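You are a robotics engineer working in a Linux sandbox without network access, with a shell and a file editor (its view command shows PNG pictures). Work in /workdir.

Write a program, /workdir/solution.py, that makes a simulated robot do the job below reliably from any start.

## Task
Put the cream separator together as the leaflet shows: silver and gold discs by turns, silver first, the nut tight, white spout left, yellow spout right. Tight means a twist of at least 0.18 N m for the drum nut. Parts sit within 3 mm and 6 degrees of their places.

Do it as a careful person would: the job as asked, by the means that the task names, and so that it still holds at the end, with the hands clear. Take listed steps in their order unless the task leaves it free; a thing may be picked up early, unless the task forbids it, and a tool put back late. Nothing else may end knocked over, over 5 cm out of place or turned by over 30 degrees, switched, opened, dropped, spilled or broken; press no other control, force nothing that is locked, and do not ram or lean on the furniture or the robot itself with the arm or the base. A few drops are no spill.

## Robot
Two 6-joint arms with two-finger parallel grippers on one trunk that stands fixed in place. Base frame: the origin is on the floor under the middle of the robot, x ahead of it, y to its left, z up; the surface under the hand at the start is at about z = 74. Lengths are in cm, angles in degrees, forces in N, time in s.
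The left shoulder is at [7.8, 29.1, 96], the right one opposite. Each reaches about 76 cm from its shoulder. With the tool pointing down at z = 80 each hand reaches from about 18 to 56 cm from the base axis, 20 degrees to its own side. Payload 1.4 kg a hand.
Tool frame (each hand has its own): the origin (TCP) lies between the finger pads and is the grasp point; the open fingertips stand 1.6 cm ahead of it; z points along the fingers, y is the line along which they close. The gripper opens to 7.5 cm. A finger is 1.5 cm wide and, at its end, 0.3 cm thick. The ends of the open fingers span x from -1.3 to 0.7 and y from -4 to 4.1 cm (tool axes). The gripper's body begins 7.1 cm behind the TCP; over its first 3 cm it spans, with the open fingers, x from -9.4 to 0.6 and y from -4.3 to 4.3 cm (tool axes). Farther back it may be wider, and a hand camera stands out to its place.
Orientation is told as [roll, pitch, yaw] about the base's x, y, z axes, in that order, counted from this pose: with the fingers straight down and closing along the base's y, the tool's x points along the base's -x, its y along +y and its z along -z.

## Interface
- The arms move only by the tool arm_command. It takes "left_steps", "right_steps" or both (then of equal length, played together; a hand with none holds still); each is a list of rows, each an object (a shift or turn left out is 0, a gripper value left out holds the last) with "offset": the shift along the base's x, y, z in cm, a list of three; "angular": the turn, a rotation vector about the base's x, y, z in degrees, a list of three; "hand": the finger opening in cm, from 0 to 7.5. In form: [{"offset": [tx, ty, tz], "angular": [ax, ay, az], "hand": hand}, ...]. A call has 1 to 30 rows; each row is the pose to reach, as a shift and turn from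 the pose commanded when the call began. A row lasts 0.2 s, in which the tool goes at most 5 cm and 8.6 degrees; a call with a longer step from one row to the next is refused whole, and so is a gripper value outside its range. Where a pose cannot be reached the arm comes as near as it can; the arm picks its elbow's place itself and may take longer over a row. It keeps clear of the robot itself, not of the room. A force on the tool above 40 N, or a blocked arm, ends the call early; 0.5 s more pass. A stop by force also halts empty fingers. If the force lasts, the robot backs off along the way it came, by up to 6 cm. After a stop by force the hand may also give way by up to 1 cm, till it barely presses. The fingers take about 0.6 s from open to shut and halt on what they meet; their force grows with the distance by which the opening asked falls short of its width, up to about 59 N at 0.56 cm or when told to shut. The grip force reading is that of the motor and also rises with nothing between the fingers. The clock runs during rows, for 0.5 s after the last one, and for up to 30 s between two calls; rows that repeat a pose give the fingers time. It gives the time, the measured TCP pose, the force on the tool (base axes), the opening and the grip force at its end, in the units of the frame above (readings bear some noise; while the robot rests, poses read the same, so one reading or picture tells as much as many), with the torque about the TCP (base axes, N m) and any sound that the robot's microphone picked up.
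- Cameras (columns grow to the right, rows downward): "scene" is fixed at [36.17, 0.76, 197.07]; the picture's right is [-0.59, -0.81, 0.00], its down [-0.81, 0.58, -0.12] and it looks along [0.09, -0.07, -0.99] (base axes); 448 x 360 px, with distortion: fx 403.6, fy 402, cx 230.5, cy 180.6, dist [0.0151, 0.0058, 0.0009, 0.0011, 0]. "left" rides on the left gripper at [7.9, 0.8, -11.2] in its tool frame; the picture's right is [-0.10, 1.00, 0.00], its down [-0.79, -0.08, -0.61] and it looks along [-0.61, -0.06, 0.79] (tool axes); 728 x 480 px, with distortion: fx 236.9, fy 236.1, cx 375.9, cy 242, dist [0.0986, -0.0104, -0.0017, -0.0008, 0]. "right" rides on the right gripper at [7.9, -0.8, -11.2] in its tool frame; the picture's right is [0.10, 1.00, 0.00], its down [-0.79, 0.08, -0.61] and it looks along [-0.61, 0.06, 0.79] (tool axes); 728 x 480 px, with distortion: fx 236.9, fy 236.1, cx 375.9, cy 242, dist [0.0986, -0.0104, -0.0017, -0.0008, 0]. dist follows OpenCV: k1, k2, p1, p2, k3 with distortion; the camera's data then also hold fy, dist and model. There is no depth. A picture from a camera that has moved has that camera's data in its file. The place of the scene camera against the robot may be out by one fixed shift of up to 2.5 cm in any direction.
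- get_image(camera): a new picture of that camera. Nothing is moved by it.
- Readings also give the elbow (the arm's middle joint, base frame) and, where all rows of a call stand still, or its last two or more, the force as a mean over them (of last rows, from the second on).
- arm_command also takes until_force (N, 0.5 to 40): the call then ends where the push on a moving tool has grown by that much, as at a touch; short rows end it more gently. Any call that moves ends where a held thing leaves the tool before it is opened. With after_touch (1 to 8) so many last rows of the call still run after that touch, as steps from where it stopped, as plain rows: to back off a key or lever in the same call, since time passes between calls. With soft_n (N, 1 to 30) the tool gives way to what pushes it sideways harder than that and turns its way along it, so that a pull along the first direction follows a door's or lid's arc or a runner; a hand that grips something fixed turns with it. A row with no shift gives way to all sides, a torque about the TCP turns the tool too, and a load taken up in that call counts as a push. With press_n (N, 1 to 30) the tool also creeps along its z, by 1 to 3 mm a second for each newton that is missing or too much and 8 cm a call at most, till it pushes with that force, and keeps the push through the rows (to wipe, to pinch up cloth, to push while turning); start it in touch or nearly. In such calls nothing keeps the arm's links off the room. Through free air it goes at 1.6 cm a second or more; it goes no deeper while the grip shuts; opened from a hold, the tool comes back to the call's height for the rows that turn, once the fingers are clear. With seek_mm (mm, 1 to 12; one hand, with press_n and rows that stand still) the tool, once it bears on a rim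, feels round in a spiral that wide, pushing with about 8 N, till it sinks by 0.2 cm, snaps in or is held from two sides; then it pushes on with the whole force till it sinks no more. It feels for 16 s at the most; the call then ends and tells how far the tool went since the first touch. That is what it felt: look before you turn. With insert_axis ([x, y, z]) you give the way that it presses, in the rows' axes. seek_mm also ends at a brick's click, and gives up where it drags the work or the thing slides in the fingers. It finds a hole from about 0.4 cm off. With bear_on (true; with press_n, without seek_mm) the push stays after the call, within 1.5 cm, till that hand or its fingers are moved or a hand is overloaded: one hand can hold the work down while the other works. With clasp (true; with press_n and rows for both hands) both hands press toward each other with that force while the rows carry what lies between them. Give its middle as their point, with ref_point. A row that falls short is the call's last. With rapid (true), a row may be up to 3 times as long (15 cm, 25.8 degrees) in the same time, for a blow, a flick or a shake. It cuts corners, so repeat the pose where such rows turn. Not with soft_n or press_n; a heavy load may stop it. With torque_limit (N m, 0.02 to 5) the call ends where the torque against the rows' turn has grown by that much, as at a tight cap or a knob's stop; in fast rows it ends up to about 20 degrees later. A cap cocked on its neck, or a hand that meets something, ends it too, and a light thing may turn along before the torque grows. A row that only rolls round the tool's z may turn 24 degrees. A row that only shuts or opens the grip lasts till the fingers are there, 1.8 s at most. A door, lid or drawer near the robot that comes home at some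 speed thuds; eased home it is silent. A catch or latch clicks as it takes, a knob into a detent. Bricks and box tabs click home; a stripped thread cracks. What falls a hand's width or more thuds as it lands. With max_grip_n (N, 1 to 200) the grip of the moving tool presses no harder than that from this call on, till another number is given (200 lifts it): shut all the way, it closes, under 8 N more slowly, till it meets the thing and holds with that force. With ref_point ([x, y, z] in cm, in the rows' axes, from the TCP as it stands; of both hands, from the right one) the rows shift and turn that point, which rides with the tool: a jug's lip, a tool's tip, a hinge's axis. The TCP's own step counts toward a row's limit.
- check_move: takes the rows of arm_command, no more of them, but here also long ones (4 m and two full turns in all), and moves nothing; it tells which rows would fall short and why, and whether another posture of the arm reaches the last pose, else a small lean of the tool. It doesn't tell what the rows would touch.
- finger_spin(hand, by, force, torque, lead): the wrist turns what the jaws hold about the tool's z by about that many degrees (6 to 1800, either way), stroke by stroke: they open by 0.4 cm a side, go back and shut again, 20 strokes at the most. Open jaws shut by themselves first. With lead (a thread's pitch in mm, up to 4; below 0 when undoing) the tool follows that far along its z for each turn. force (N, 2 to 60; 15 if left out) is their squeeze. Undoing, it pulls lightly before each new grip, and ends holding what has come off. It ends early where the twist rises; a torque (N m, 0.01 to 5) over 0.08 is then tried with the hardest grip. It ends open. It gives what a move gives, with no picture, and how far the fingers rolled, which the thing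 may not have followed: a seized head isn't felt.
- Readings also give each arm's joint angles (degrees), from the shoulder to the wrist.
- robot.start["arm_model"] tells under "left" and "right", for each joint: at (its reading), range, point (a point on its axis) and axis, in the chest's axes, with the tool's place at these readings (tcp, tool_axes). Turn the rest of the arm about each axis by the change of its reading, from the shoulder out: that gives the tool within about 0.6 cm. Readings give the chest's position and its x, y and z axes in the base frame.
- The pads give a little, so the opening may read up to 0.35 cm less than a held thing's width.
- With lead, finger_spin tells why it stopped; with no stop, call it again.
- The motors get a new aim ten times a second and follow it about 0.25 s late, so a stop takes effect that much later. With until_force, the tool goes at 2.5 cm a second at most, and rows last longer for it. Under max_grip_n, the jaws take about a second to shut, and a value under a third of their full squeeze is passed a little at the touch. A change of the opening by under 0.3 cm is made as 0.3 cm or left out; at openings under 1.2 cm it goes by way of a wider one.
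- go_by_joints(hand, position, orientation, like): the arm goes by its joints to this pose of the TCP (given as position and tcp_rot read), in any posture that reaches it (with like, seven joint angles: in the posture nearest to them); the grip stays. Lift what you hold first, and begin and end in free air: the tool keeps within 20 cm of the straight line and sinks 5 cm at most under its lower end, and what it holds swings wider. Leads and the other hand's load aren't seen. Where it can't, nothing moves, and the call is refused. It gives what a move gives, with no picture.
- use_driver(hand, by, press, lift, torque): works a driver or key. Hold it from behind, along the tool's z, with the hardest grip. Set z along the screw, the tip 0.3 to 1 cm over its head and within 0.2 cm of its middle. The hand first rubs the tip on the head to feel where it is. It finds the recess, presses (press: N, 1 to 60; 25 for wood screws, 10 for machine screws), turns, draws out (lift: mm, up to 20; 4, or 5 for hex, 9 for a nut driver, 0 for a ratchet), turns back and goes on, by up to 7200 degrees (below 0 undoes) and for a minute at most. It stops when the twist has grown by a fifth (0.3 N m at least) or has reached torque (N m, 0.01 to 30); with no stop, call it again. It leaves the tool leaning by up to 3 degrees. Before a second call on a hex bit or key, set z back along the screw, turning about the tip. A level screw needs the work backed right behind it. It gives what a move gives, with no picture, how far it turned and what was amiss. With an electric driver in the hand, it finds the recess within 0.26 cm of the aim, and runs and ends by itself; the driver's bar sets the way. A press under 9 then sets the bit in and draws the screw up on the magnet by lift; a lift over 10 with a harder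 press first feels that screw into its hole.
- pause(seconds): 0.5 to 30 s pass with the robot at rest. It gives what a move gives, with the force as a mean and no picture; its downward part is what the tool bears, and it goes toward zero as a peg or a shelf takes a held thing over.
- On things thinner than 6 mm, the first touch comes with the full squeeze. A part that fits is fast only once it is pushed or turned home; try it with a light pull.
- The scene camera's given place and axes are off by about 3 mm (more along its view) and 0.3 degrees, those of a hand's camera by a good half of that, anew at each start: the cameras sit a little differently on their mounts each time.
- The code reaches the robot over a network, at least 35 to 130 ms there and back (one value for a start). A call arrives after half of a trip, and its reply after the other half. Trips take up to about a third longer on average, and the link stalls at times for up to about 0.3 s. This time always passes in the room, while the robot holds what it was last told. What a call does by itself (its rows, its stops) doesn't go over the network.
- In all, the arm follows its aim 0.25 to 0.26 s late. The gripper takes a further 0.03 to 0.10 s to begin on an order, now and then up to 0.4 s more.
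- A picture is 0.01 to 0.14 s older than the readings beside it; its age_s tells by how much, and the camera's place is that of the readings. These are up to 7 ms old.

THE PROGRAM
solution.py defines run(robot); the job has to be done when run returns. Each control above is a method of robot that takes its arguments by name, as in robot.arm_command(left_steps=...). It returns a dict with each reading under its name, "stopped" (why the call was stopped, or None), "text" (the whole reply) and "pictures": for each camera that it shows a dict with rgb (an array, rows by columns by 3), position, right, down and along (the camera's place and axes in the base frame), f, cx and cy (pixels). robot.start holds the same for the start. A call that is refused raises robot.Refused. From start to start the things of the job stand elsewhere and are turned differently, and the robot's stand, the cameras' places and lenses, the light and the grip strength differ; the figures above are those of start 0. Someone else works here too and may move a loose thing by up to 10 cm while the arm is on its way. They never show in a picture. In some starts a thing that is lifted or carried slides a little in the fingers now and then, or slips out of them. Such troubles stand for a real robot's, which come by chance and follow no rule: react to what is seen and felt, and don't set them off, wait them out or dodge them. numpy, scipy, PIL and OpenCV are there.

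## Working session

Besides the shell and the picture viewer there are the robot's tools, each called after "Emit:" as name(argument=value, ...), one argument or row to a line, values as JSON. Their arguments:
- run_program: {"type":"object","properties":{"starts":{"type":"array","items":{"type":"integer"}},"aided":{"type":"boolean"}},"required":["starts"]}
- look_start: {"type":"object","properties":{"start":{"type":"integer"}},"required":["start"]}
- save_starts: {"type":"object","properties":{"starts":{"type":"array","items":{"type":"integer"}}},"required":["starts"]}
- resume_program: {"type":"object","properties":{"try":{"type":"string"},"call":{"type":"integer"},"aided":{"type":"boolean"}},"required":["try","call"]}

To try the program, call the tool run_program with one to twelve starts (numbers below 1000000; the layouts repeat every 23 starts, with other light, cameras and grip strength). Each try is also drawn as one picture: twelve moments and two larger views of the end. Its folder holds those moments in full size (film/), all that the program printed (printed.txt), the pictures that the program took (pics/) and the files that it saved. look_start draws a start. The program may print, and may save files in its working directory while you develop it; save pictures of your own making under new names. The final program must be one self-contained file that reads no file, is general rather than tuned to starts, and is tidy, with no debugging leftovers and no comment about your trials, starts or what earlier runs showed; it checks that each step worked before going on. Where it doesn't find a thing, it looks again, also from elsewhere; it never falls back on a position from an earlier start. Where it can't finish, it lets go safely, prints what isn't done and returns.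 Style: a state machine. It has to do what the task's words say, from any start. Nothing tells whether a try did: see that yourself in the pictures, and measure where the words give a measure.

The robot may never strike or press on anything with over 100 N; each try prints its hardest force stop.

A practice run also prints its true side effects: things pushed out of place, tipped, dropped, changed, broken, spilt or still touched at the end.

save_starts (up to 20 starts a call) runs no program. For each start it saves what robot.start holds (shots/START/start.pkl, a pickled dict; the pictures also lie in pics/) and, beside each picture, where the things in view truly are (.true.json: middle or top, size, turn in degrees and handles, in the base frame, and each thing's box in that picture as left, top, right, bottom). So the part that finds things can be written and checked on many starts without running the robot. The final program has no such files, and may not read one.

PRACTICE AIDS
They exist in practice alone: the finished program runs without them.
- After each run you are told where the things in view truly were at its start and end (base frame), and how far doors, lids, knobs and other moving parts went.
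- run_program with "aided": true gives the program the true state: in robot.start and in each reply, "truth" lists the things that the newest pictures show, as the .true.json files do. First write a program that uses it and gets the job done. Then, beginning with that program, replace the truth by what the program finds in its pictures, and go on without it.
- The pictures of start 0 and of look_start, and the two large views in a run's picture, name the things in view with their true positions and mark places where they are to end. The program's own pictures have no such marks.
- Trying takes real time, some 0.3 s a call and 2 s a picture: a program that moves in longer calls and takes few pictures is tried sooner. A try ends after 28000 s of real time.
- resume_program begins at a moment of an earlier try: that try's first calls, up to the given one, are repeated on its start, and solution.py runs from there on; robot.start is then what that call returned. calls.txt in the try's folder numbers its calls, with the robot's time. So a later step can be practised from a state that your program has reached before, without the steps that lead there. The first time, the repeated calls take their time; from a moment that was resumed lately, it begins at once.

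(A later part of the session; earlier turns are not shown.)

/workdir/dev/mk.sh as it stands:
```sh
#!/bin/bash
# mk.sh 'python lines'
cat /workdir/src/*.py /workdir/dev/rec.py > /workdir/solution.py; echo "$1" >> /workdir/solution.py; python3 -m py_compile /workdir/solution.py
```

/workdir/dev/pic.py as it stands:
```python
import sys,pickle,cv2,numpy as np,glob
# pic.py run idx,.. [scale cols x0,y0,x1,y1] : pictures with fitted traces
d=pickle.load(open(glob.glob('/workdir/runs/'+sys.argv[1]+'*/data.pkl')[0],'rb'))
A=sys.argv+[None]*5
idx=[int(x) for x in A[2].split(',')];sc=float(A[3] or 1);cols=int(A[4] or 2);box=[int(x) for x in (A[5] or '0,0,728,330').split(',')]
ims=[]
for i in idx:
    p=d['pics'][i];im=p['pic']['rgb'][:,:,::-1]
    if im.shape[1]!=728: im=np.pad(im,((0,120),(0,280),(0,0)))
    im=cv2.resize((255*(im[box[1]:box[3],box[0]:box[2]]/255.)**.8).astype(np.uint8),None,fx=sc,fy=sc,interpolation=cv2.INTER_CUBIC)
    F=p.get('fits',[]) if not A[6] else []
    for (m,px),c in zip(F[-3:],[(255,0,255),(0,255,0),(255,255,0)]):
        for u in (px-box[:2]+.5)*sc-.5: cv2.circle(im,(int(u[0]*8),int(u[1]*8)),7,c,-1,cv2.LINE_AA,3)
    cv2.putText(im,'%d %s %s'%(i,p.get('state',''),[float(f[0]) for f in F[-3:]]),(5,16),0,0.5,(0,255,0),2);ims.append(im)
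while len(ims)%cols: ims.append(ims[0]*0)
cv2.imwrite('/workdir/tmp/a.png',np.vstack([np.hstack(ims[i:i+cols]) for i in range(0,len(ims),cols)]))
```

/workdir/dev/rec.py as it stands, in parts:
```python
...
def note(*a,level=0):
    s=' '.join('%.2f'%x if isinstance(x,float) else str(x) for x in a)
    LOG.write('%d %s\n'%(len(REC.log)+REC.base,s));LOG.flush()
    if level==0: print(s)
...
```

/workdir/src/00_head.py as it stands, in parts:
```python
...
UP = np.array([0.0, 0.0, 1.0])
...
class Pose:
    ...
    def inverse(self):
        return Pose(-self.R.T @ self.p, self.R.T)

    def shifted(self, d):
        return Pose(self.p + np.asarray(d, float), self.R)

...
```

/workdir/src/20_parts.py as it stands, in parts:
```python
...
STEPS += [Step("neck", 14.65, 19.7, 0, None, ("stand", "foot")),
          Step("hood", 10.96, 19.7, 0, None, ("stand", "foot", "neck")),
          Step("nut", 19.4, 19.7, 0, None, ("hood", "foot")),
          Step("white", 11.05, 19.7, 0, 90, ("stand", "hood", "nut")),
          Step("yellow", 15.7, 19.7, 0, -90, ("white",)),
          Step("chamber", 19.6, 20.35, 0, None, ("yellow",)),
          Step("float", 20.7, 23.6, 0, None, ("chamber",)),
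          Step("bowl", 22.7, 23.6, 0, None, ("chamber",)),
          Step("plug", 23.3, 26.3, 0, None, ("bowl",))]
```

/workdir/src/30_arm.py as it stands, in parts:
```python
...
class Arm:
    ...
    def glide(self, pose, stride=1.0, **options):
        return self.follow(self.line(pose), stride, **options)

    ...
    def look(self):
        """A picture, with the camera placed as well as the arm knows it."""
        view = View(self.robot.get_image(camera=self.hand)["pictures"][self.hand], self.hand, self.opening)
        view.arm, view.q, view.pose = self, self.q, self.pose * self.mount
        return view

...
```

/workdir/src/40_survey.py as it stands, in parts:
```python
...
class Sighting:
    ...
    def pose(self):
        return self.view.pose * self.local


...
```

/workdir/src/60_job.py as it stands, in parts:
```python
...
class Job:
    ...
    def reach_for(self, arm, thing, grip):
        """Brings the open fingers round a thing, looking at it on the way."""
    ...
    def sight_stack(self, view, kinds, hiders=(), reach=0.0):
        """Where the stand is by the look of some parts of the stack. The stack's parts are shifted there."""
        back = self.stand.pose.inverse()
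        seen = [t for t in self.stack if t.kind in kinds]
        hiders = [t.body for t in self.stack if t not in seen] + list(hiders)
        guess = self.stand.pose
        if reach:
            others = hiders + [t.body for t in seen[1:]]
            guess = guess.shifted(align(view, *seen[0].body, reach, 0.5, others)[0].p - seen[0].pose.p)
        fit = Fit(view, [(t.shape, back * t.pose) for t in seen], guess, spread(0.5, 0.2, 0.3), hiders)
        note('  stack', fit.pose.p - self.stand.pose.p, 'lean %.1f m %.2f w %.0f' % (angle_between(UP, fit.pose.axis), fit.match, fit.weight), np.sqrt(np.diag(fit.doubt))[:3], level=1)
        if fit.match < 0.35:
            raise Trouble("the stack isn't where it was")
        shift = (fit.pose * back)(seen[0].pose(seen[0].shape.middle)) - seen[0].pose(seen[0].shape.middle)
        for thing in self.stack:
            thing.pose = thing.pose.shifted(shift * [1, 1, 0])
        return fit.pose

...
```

```bash
cd /workdir; cat runs/029_start0/log.txt; python3 dev/pic.py 029_start0 1,2,4,5,7,8 1.0 2 80,0,660,330
```

```text
639 pick white right [ 39.52 -52.93  75.19] tilt 15.00
639 STATE pick 14 pic 0
642   seen white [ 0.   -0.2   0.04] m 0.63 lean 1.2
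644   seen white [ 0.06  0.05 -0.1 ] m 0.59 lean 1.1
645   at grip [-0.07  0.1  -0.07] None
646   width 0.31
649   in hand [ 0.21 -0.05 -0.21] [-1.6   0.38 -1.63] m 0.46 w 383 [0.02 0.02 0.02 0.18 0.15 0.18]
649 STATE carry 14 pic 3
651 STATE line_up 14 pic 3
652   in hand [ 0.04 -0.02 -0.03] [-0.01  0.23  0.07] m 0.49 w 384 [0.02 0.03 0.02 0.17 0.15 0.18]
652   stack [-0.03  0.23  0.01] lean 0.7 m 0.70 w 178 [0.02 0.02 0.06]
652   lined [-0.45 -0.46 -0.09] lean 1.12
655   in hand [ 0.02 -0.02 -0.02] [-0.06  0.1   0.03] m 0.49 w 385 [0.02 0.03 0.02 0.17 0.15 0.18]
655   stack [-0.03  0.09  0.02] lean 0.7 m 0.68 w 182 [0.03 0.02 0.06]
655   lined [-0.03 -0.14 -0.08] lean 0.16
656 STATE lower 14 pic 5
657   low 19.30 [-0.14 -0.07 19.28] [ 1.6  1.2 -0.4]
658   low 18.10 [-0.13 -0.07 18.09] [ 0.5 -0.2 -0.6]
659   low 16.90 [-0.11 -0.1  16.91] [0.8 0.6 0.1]
660   low 15.70 [-0.26 -0.09 15.38] [-0.3 -0.6 -0.7]
661   low 14.50 [-0.23 -0.1  14.44] [ 0.5  1.5 -0.6]
662   low 13.30 [-0.21 -0.17 13.12] [ 0.1 -0.1 -0.6]
663   low 12.10 [-0.19 -0.07 12.07] [-0.2 -0.1 -0.6]
664   low 11.70 [-0.18 -0.03 11.63] [ 0.6 -0.1 -0.5]
665   low 11.30 [-0.16 -0.04 11.45] [ 0.5 -1.4  7.6]
665 lowered white [-0.16 -0.04 11.45] seat 11.05
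665 STATE let_go 14 pic 5
668 STATE check 15 pic 5
669   stack [-0.1   0.07  0.27] lean 0.6 m 0.71 w 292 [0.02 0.02 0.04]
669 placed white [-0.12 -0.04 11.25] lean 1.4 yaw 89 m 0.57
669 STATE choose 15 pic 6
669 pick yellow right [ 51.81 -28.48  74.81] tilt 15.00
669 STATE pick 15 pic 6
672   seen yellow [-0.12  0.16  0.02] m 0.66 lean 0.8
674   seen yellow [-0.01  0.06 -0.07] m 0.62 lean 1.2
675   at grip [ 0.07 -0.1  -0.07] None
676   width 0.34
679 STATE recover 15 pic 9
```

View /workdir/tmp/a.png

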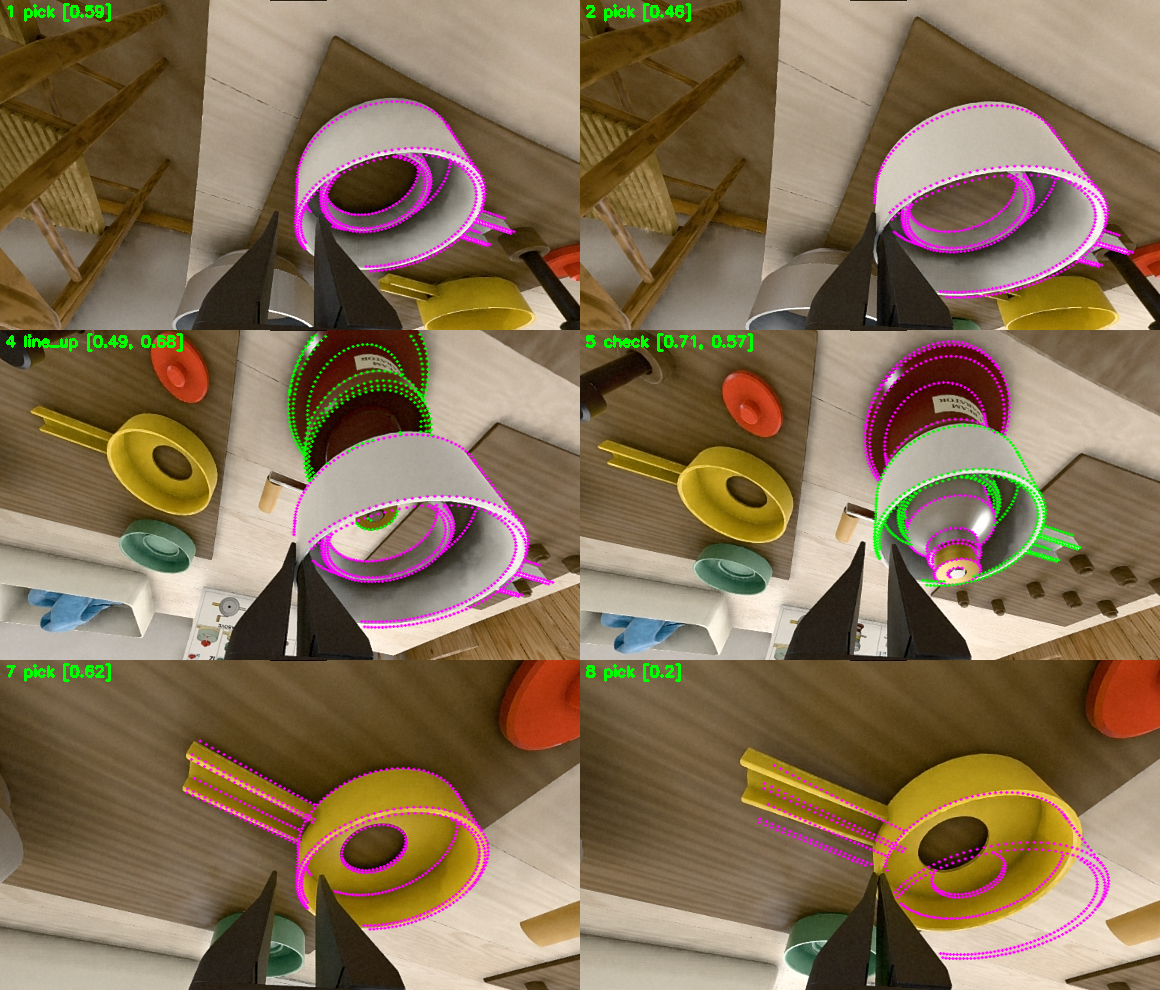

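```bash
cd /workdir; cat > tmp/h9.py <<'EOF'
def HOOK(j):
    def tr(a):
        v=a.look();T=REC.pics[-1]['truth'];T=T['things'] if isinstance(T,dict) else T
        return [(t['centre'],t['yaw']) for t in T if 'yellow' in t['name']]
    def st():
        arm,thing,grip=j.plan
        j.reach_for(arm,thing,grip);note(tr(arm),(thing.pose.inverse()*arm.pose).p,arm.pose.R)
        arm.grip(0,200);note(arm.opening,REC.last['right_gripper_force'],arm.force,tr(arm))
        for k in range(5):
            s=arm.glide(arm.pose.shifted(0.6*UP),0.6);note(s,arm.pose.p,arm.opening,REC.last['right_gripper_force'],arm.force,REC.last['right_torque'],tr(arm))
    j.state=st
RESUME=("029_start0",669)
EOF
dev/mk.sh "$(cat tmp/h9.py)"; python3 - <<'EOF'
import pickle
d=pickle.load(open('/workdir/runs/029_start0/data.pkl','rb'))
for n,k,r in d['log'][-6:]:
    if n=='arm_command': print(r['right_position'],r['right_ft_force'],r['right_torque'],r['right_grip_width'],r['right_gripper_force'],[x for x in r if 'left' not in x and 'right_' not in x])
EOF
```

```text
[53.43, -33.58, 78.67] [-2.1, -0.4, 0.8] [-0.05, 0.03, 0.02] 2.6 0.1 ['stopped', 'text', 'time', "right joints allow a turn about the tool's z of", 'chest position', 'chest axes', 'truth']
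[53.58, -33.56, 78.7] [-2.3, 0.2, 0.2] [-0.04, -0.01, 0.01] 0.34 58.8 ['stopped', 'text', 'time', "right joints allow a turn about the tool's z of", 'chest position', 'chest axes', 'truth']
[53.45, -33.62, 81.28] [-0.2, 0.1, -1.5] [0.0, 0.01, 0.03] 0.25 48.0 ['stopped', 'text', 'time', "right joints allow a turn about the tool's z of", 'chest position', 'chest axes', 'truth']
[53.31, -33.62, 81.34] [-0.1, 0.9, -1.6] [-0.01, -0.01, 0.03] 0.19 58.6 ['stopped', 'text', 'time', "right joints allow a turn about the tool's z of", 'chest position', 'chest axes', 'truth']
```

Emit:
resume_program(
  try="029_start0",
  call=669,
  aided=true,
)

```text
start 0: the program ran to its end; ended at 1168 s after 20 calls; force stops 0; side effects: sep cream is still touched; picture: runs/030_start0/film.png
truly, at the start (base frame, cm): cream separator stand middle [55.5, -7.3, 79.9], turned -55.0 degrees; drum foot middle [42.2, 14.5, 79.6], turned -104.0 degrees; silver cone disc middle [45.4, 33.7, 76.9], turned -89.0 degrees; gold cone disc middle [36.5, 42.2, 76.9], turned -89.0 degrees; silver cone disc middle [62.6, 14.8, 76.9], turned -89.0 degrees; gold cone disc middle [54.1, 33.9, 76.9], turned -89.0 degrees; silver cone disc middle [53.9, 42.6, 76.9], turned -89.0 degrees; gold cone disc middle [45.6, 25.0, 76.9], turned -89.0 degrees; silver cone disc middle [62.4, 23.8, 76.9], turned -89.0 degrees; gold cone disc middle [45.2, 42.4, 76.9], turned -89.0 degrees; silver cone disc middle [54.3, 25.2, 76.9], turned -89.0 degrees; blue neck disc middle [31.0, 21.7, 76.0], turned -44.0 degrees; drum hood middle [53.1, 13.4, 78.4], turned 119.0 degrees; white milk spout middle [39.6, -48.8, 77.6], turned -90.0 degrees; yellow cream spout middle [51.7, -32.0, 77.1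], turned -90.0 degrees; float chamber middle [70.2, -30.7, 76.8], turned -22.0 degrees
truly, at the end (base frame, cm): cream separator stand middle [39.9, -8.3, 79.9], turned -91.0 degrees; drum foot middle [36.9, -8.2, 88.8], turned -95.0 degrees; drum hood middle [36.9, -8.3, 88.6], turned 82.0 degrees; white milk spout middle [37.0, -4.3, 87.8], turned -91.0 degrees; yellow cream spout middle [51.5, -32.1, 79.3], turned -89.0 degrees; float chamber middle [70.2, -30.7, 76.8], turned -22.0 degrees; red float middle [40.6, -26.7, 76.1], turned -116.0 degrees; milk tank middle [58.8, -57.0, 79.0], turned -45.0 degrees; milk stopper middle [40.2, -34.6, 80.2], turned -90.0 degrees; drum nut middle [36.9, -8.2, 92.9], turned -157.0 degrees; spout drying board middle [53.2, -40.7, 75.6], turned -90.0 degrees; disc drying board middle [49.3, 28.0, 76.1], turned -89.0 degrees
[([51.7, -32.0, 77.1], -90.0)] [5.51 1.65 4.14] [[-0.9  -0.38  0.23]
 [-0.36  0.93  0.11]
 [-0.25  0.02 -0.97]]
0.34 58.80 [-2.2 -0.5 -0.2] [([51.7, -32.1, 77.1], -89.0)]
None [ 53.42 -33.92  79.31] 0.31 58.90 [ 2.1 -0.7 -1. ] [-0.04, -0.07, 0.02] [([51.7, -32.1, 77.5], -89.0)]
None [ 53.4  -33.96  79.79] 0.31 59.10 [ 0.4  0.5 -1.1] [-0.05, -0.05, 0.02] [([51.6, -32.1, 78.0], -89.0)]
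None [ 53.32 -34.    80.24] 0.31 58.90 [ 0.3 -1.3 -1.7] [-0.03, -0.02, -0.03] [([51.6, -32.1, 78.4], -89.0)]
None [ 53.31 -34.    80.72] 0.31 59.20 [-0.2 -0.4 -1.6] [-0.01, -0.04, 0.03] [([51.5, -32.1, 78.9], -89.0)]
None [ 53.31 -34.    81.11] 0.31 58.90 [ 0.7 -0.6 -1.5] [-0.03, 0.0, 0.01] [([51.5, -32.1, 79.3], -89.0)]
calls 20 pics 9 cpu 1
```

```bash
cd /workdir; dev/mk.sh 'RESUME=("029_start0",669)'
```

```text
(no output)
```

Emit:
resume_program(
  try="029_start0",
  call=669,
  aided=true,
)

```text
start 0: the program ran to its end; ended at 1185 s after 26 calls; force stops 0; side effects: none; picture: runs/031_start0/film.png
truly, at the start (base frame, cm): cream separator stand middle [55.5, -7.3, 79.9], turned -55.0 degrees; drum foot middle [42.2, 14.5, 79.6], turned -104.0 degrees; silver cone disc middle [45.4, 33.7, 76.9], turned -89.0 degrees; gold cone disc middle [36.5, 42.2, 76.9], turned -89.0 degrees; silver cone disc middle [62.6, 14.8, 76.9], turned -89.0 degrees; gold cone disc middle [54.1, 33.9, 76.9], turned -89.0 degrees; silver cone disc middle [53.9, 42.6, 76.9], turned -89.0 degrees; gold cone disc middle [45.6, 25.0, 76.9], turned -89.0 degrees; silver cone disc middle [62.4, 23.8, 76.9], turned -89.0 degrees; gold cone disc middle [45.2, 42.4, 76.9], turned -89.0 degrees; silver cone disc middle [54.3, 25.2, 76.9], turned -89.0 degrees; blue neck disc middle [31.0, 21.7, 76.0], turned -44.0 degrees; drum hood middle [53.1, 13.4, 78.4], turned 119.0 degrees; white milk spout middle [39.6, -48.8, 77.6], turned -90.0 degrees; yellow cream spout middle [51.7, -32.0, 77.1], turned -90.0 degrees; float chamber middle [70.2, -30.7, 76.8], turned -22.0 degrees
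truly, at the end (base frame, cm): cream separator stand middle [39.9, -8.3, 79.9], turned -91.0 degrees; drum foot middle [36.9, -8.2, 88.8], turned -95.0 degrees; drum hood middle [36.9, -8.3, 88.6], turned 82.0 degrees; white milk spout middle [36.9, -4.4, 87.8], turned -91.0 degrees; yellow cream spout middle [37.0, -12.1, 92.2], turned -89.0 degrees; float chamber middle [70.2, -30.7, 76.8], turned -22.0 degrees; red float middle [40.6, -26.7, 76.1], turned -116.0 degrees; milk tank middle [58.8, -57.0, 79.0], turned -45.0 degrees; milk stopper middle [40.2, -34.6, 80.2], turned -90.0 degrees; drum nut middle [36.9, -8.2, 92.9], turned -157.0 degrees; disc drying board middle [49.3, 28.0, 76.1], turned -89.0 degrees; spout drying board middle [53.2, -40.7, 75.6], turned -90.0 degrees
lowered yellow [ 0.36  0.2  15.64] seat 15.70
check: the stack isn't where it was
calls 26 pics 6 cpu 1
```

```bash
cd /workdir; cat runs/031_start0/log.txt; python3 dev/pic.py 031_start0 2,3,4,5 1.15 2 100,0,620,330
```

```text
672   seen yellow [-0.08  0.13 -0.03] m 0.65 lean 1.0
674   seen yellow [-0.01  0.09 -0.04] m 0.63 lean 1.1
675   at grip [ 0.05 -0.07  0.02] None
676   width 0.34
679   in hand [-0.05  0.17  0.  ] [-1.33  0.31  0.64] m 0.55 w 424 [0.01 0.03 0.02 0.18 0.17 0.18]
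679 STATE carry 15 pic 3
680 STATE line_up 15 pic 3
681   in hand [-0.01  0.02 -0.  ] [-0.11 -0.2  -0.06] m 0.56 w 424 [0.01 0.03 0.02 0.18 0.17 0.18]
681   stack [-0.07 -0.31  0.16] lean 0.5 m 0.43 w 220 [0.05 0.06 0.05]
681   lined [-0.46 -0.   -0.37] lean 0.21
683   in hand [ 0.01 -0.02 -0.03] [0.19 0.09 0.14] m 0.56 w 424 [0.01 0.03 0.02 0.18 0.17 0.18]
683   stack [-0.15  0.02  0.23] lean 0.5 m 0.45 w 235 [0.05 0.06 0.05]
683   lined [-0.07 -0.15 -0.14] lean 0.36
684 STATE lower 15 pic 5
685   low 19.30 [-0.16 -0.09 19.24] [2.  1.3 0.5]
686   low 18.10 [-0.19 -0.06 18.05] [ 0.3 -0.3 -0.6]
687   low 16.90 [-0.13 -0.15 16.84] [-1.1  0.3 -0.5]
688   low 16.50 [-0.19 -0.08 16.45] [ 0.9 -0.3  1.9]
689   low 16.10 [-0.08  0.   16.23] [1.3 0.8 4.9]
690   low 15.70 [ 0.16  0.13 15.76] [ 0.9 -0.5  1.7]
691   low 15.30 [ 0.36  0.2  15.64] [ 0.1 -1.6 10.6]
691 lowered yellow [ 0.36  0.2  15.64] seat 15.70
691 STATE let_go 15 pic 5
694 STATE check 16 pic 5
695   stack [-0.11 -0.02  0.26] lean 0.4 m 0.33 w 137 [0.06 0.07 0.05]
695 STATE recover 16 pic 6
```

View /workdir/tmp/a.png

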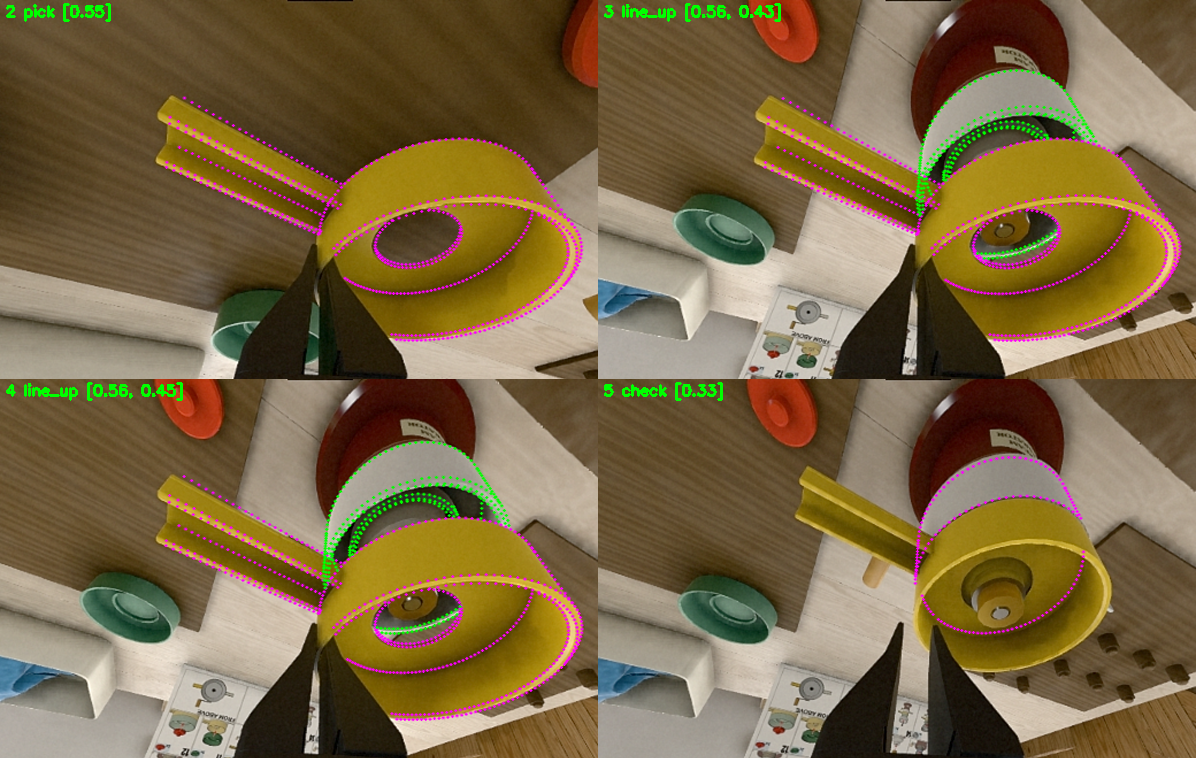

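```bash
cd /workdir; sed -i 's/if fit.match < 0.35:/if fit.match < 0.25:/' src/60_job.py; sed -i 's/Step("white", 11.05/Step("white", 11.0/; s/Step("yellow", 15.7, 19.7, 0, -90, ("white",))/Step("yellow", 15.9, 19.7, 0, -90, ("stand", "white", "nut"))/; s/Step("chamber", 19.6, 20.35, 0, None, ("yellow",))/Step("chamber", 19.75, 20.5, 0, None, ("stand", "white", "yellow"))/; s/Step("float", 20.7, 23.6, 0, None, ("chamber",))/Step("float", 20.85, 23.7, 0, None, ("yellow", "chamber"))/; s/Step("bowl", 22.7, 23.6, 0, None, ("chamber",))/Step("bowl", 22.85, 23.7, 0, None, ("yellow", "chamber"))/; s/Step("hood", 10.96/Step("hood", 11.0/' src/20_parts.py; dev/mk.sh 'RESUME=("031_start0",694)'
```

```text
(no output)
```

Emit:
resume_program(
  try="031_start0",
  call=694,
  aided=true,
)

```text
start 0: the program ran to its end; ended at 1331 s after 110 calls; force stops 0; side effects: none; picture: runs/032_start0/film.png
truly, at the start (base frame, cm): cream separator stand middle [55.5, -7.3, 79.9], turned -55.0 degrees; drum foot middle [42.2, 14.5, 79.6], turned -104.0 degrees; silver cone disc middle [45.4, 33.7, 76.9], turned -89.0 degrees; gold cone disc middle [36.5, 42.2, 76.9], turned -89.0 degrees; silver cone disc middle [62.6, 14.8, 76.9], turned -89.0 degrees; gold cone disc middle [54.1, 33.9, 76.9], turned -89.0 degrees; silver cone disc middle [53.9, 42.6, 76.9], turned -89.0 degrees; gold cone disc middle [45.6, 25.0, 76.9], turned -89.0 degrees; silver cone disc middle [62.4, 23.8, 76.9], turned -89.0 degrees; gold cone disc middle [45.2, 42.4, 76.9], turned -89.0 degrees; silver cone disc middle [54.3, 25.2, 76.9], turned -89.0 degrees; blue neck disc middle [31.0, 21.7, 76.0], turned -44.0 degrees; drum hood middle [53.1, 13.4, 78.4], turned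 119.0 degrees; white milk spout middle [39.6, -48.8, 77.6], turned -90.0 degrees; yellow cream spout middle [51.7, -32.0, 77.1], turned -90.0 degrees; float chamber middle [70.2, -30.7, 76.8], turned -22.0 degrees
truly, at the end (base frame, cm): cream separator stand middle [39.9, -8.3, 79.9], turned -91.0 degrees; white milk spout middle [37.0, -4.4, 87.8], turned -91.0 degrees; yellow cream spout middle [37.0, -12.1, 92.2], turned -90.0 degrees; float chamber middle [37.0, -8.4, 95.8], turned 16.0 degrees; milk tank middle [36.9, -8.5, 101.6], turned 10.0 degrees; milk stopper middle [37.4, -8.1, 103.7], turned -50.0 degrees; disc drying board middle [49.3, 28.0, 76.1], turned -89.0 degrees
placed yellow [-0.01 -0.05 16.02] lean 0.7 yaw -89 m 0.63
pick chamber right [ 70.33 -31.1   74.36] tilt 40.00
lowered chamber [-0.01 -0.   19.64] seat 19.75
placed chamber [-0.08 -0.08 19.77] lean 0.5 yaw 50 m 0.69
pick float right [ 40.65 -27.02  74.84] tilt 20.00
lowered float [ 0.07  0.04 20.56] seat 20.85
placed float [-0.1   0.13 20.69] lean 1.0 yaw 20 m 0.78
pick bowl right [ 59.05 -57.62  74.12] tilt 30.00
lowered bowl [-0.43 -0.38 23.38] seat 22.85
placed bowl [ 0.09 -0.3  23.49] lean 0.9 yaw 60 m 0.25
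pick plug right [ 40.68 -34.7   75.12] tilt 35.00
lowered plug [ 0.52  0.32 25.41] seat 23.30
placed plug [-0.    0.03 25.25] lean 1.2 yaw 30 m 0.62
calls 110 pics 25 cpu 9
```

```bash
cd /workdir; grep -v STATE runs/032_start0/log.txt | cut -c1-130 | sed -n '3,200p'; python3 dev/pic.py 032_start0 5,6,11,12,17,18,22,23,24 0.9 3 130,0,620,330
```

```text
695 pick chamber right [ 70.33 -31.1   74.36] tilt 40.00
698   seen chamber [-0.16  0.19 -0.04] m 0.70 lean 0.9
700   seen chamber [-0.02 -0.13 -0.01] m 0.69 lean 1.0
701   at grip [-0.14  0.   -0.08] None
702   width 0.37
705   in hand [ 0.03 -0.11 -0.03] [-0.11  0.11  0.08] m 0.67 w 301 [0.03 0.02 0.01 0.13 0.08 1.99]
707   in hand [0.01 0.02 0.01] [ 0.01  0.1  -0.02] m 0.68 w 301 [0.01 0.03 0.01 0.1  0.11 1.99]
707   stack [ 0.37  0.44 -0.38] lean 0.3 m 0.42 w 249 [0.04 0.06 0.03]
707   lined [-0.42 -0.56  0.22] lean 0.71
710   in hand [ 0.01 -0.03 -0.02] [ 0.05 -0.02 -0.05] m 0.69 w 297 [0.01 0.03 0.01 0.1  0.11 1.99]
710   stack [-0.29 -0.29  0.26] lean 0.8 m 0.54 w 253 [0.04 0.05 0.03]
710   lined [ 0.07  0.25 -0.73] lean 0.47
714   low 20.90 [-0.23 -0.16 20.87] [0.5 0.6 0.3]
715   low 20.50 [-0.25 -0.16 20.33] [-0.2 -0.3  0.5]
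716   low 20.10 [-0.21 -0.07 19.87] [0.3 0.3 0. ]
717   low 19.70 [-0.05 -0.07 19.78] [-0.6 -0.5  3.8]
718   low 19.30 [-0.01 -0.   19.64] [-2.3 -3.2 14.4]
718 lowered chamber [-0.01 -0.   19.64] seat 19.75
722   stack [-0.17  0.02  0.33] lean 0.9 m 0.61 w 206 [0.04 0.05 0.03]
722 placed chamber [-0.08 -0.08 19.77] lean 0.5 yaw 50 m 0.69
722 pick float right [ 40.65 -27.02  74.84] tilt 20.00
725   seen float [ 0.34  0.21 -0.18] m 0.69 lean 0.5
727   seen float [ 0.05  0.1  -0.09] m 0.69 lean 0.7
728   at grip [-0.13 -0.05 -0.02] None
729   width 1.49
732   in hand [ 0.09 -0.   -0.07] [-0.1  -1.19  0.03] m 0.60 w 90 [0.05 0.02 0.05 0.66 0.77 1.99]
734   in hand [ 0.02 -0.01 -0.11] [ 0.12 -0.44 -0.04] m 0.59 w 90 [0.04 0.03 0.05 0.71 0.76 1.99]
734   stack [-0.04 -0.28  0.1 ] lean 0.7 m 0.65 w 431 [0.05 0.06 0.02]
734   lined [-0.25 -0.02 -0.07] lean 1.21
736   low 23.30 [-0.07 -0.05 23.36] [ 0.7  1.2 -0.5]
737   low 22.10 [-0.09 -0.04 22.11] [1.3 1.  0.5]
738   low 21.70 [-0.    0.03 21.71] [ 0.3 -0.3  1. ]
739   low 21.30 [ 0.03 -0.11 21.3 ] [1.6 0.3 0.9]
740   low 20.90 [ 0.1   0.01 20.84] [1.  0.8 1.4]
741   low 20.50 [ 0.1   0.04 20.78] [-0.8  0.   5.3]
742   low 20.15 [ 0.07  0.04 20.56] [ 0.1 -1.  13.6]
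742 lowered float [ 0.07  0.04 20.56] seat 20.85
746   stack [-0.13  0.11  0.14] lean 0.5 m 0.70 w 439 [0.06 0.06 0.03]
746 placed float [-0.1   0.13 20.69] lean 1.0 yaw 20 m 0.78
746 pick bowl right [ 59.05 -57.62  74.12] tilt 30.00
750   seen bowl [0.04 0.3  0.11] m 0.69 lean 0.9
753   seen bowl [-0.07 -0.07  0.08] m 0.67 lean 0.9
754   at grip [-0.17  0.13 -0.11] None
755   width 0.40
758   in hand [-0.18  0.13  0.  ] [-0.87  0.31  0.44] m 0.74 w 227 [0.02 0.02 0.01 0.14 0.07 1.99]
761   in hand [-0.   -0.01  0.  ] [ 0.07 -0.05 -0.03] m 0.73 w 227 [0.01 0.02 0.01 0.08 0.09 1.99]
761   stack [0.04 0.21 0.15] lean 0.4 m 0.75 w 134 [0.06 0.07 0.06]
761   lined [-0.48 -0.55 -0.6 ] lean 1.75
765   in hand [ 0.02 -0.01 -0.01] [0.01 0.06 0.  ] m 0.73 w 226 [0.01 0.02 0.01 0.07 0.09 1.99]
765   stack [-0.21  0.01  0.22] lean 0.5 m 0.72 w 163 [0.06 0.06 0.06]
765   lined [-0.18 -0.46 -0.34] lean 0.66
769   in hand [-0.02  0.    0.01] [-0.   -0.04  0.  ] m 0.73 w 227 [0.01 0.03 0.01 0.08 0.09 1.99]
769   stack [-0.2   0.18  0.19] lean 0.4 m 0.69 w 180 [0.06 0.07 0.06]
769   lined [-0.2  -0.43 -0.21] lean 0.90
773   in hand [ 0.01 -0.   -0.  ] [ 0.02  0.01 -0.  ] m 0.74 w 226 [0.01 0.03 0.01 0.08 0.09 1.99]
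773   stack [-0.19  0.06  0.18] lean 0.5 m 0.72 w 159 [0.06 0.06 0.06]
773   lined [-0.39 -0.44 -0.32] lean 1.00
777   low 24.10 [-0.51 -0.44 23.76] [ 1.   0.4 -1.3]
778   low 23.70 [-0.47 -0.41 23.48] [0.5 1.  1.7]
779   low 23.30 [-0.43 -0.38 23.38] [ 0.7 -0.2  6.6]
779 lowered bowl [-0.43 -0.38 23.38] seat 22.85
783   stack [ 0.56 -0.05  0.07] lean 0.1 m 0.26 w 53 [0.14 0.1  0.19]
783 placed bowl [ 0.09 -0.3  23.49] lean 0.9 yaw 60 m 0.25
783 pick plug right [ 40.68 -34.7   75.12] tilt 35.00
786   seen plug [ 0.8  -0.37 -0.16] m 0.74 lean 1.7
789   seen plug [-0.34  0.1   0.16] m 0.76 lean 1.2
790   at grip [-0.11 -0.04 -0.1 ] None
791   width 2.29
794   in hand [ 0.54 -0.   -0.29] [-0.11  0.78  0.08] m 0.81 w 78 [0.17 0.02 0.06 0.24 1.06 1.99]
797   in hand [-0.13  0.03  0.18] [-0.03 -0.01  0.02] m 0.83 w 76 [0.15 0.1  0.06 0.59 0.89 1.99]
797   stack [-0.13 -0.52 -0.75] lean 0.2 m 0.33 w 361 [0.07 0.07 0.02]
797   lined [0.18 0.13 0.48] lean 0.45
799   low 25.90 [ 0.06  0.01 25.95] [2.3 0.9 0.4]
800   low 24.70 [ 0.52  0.32 25.41] [-1.3  0.   8.8]
800 lowered plug [ 0.52  0.32 25.41] seat 23.30
804   stack [-0.06  0.08 -0.33] lean 0.3 m 0.30 w 390 [0.08 0.08 0.02]
804 placed plug [-0.    0.03 25.25] lean 1.2 yaw 30 m 0.62
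```

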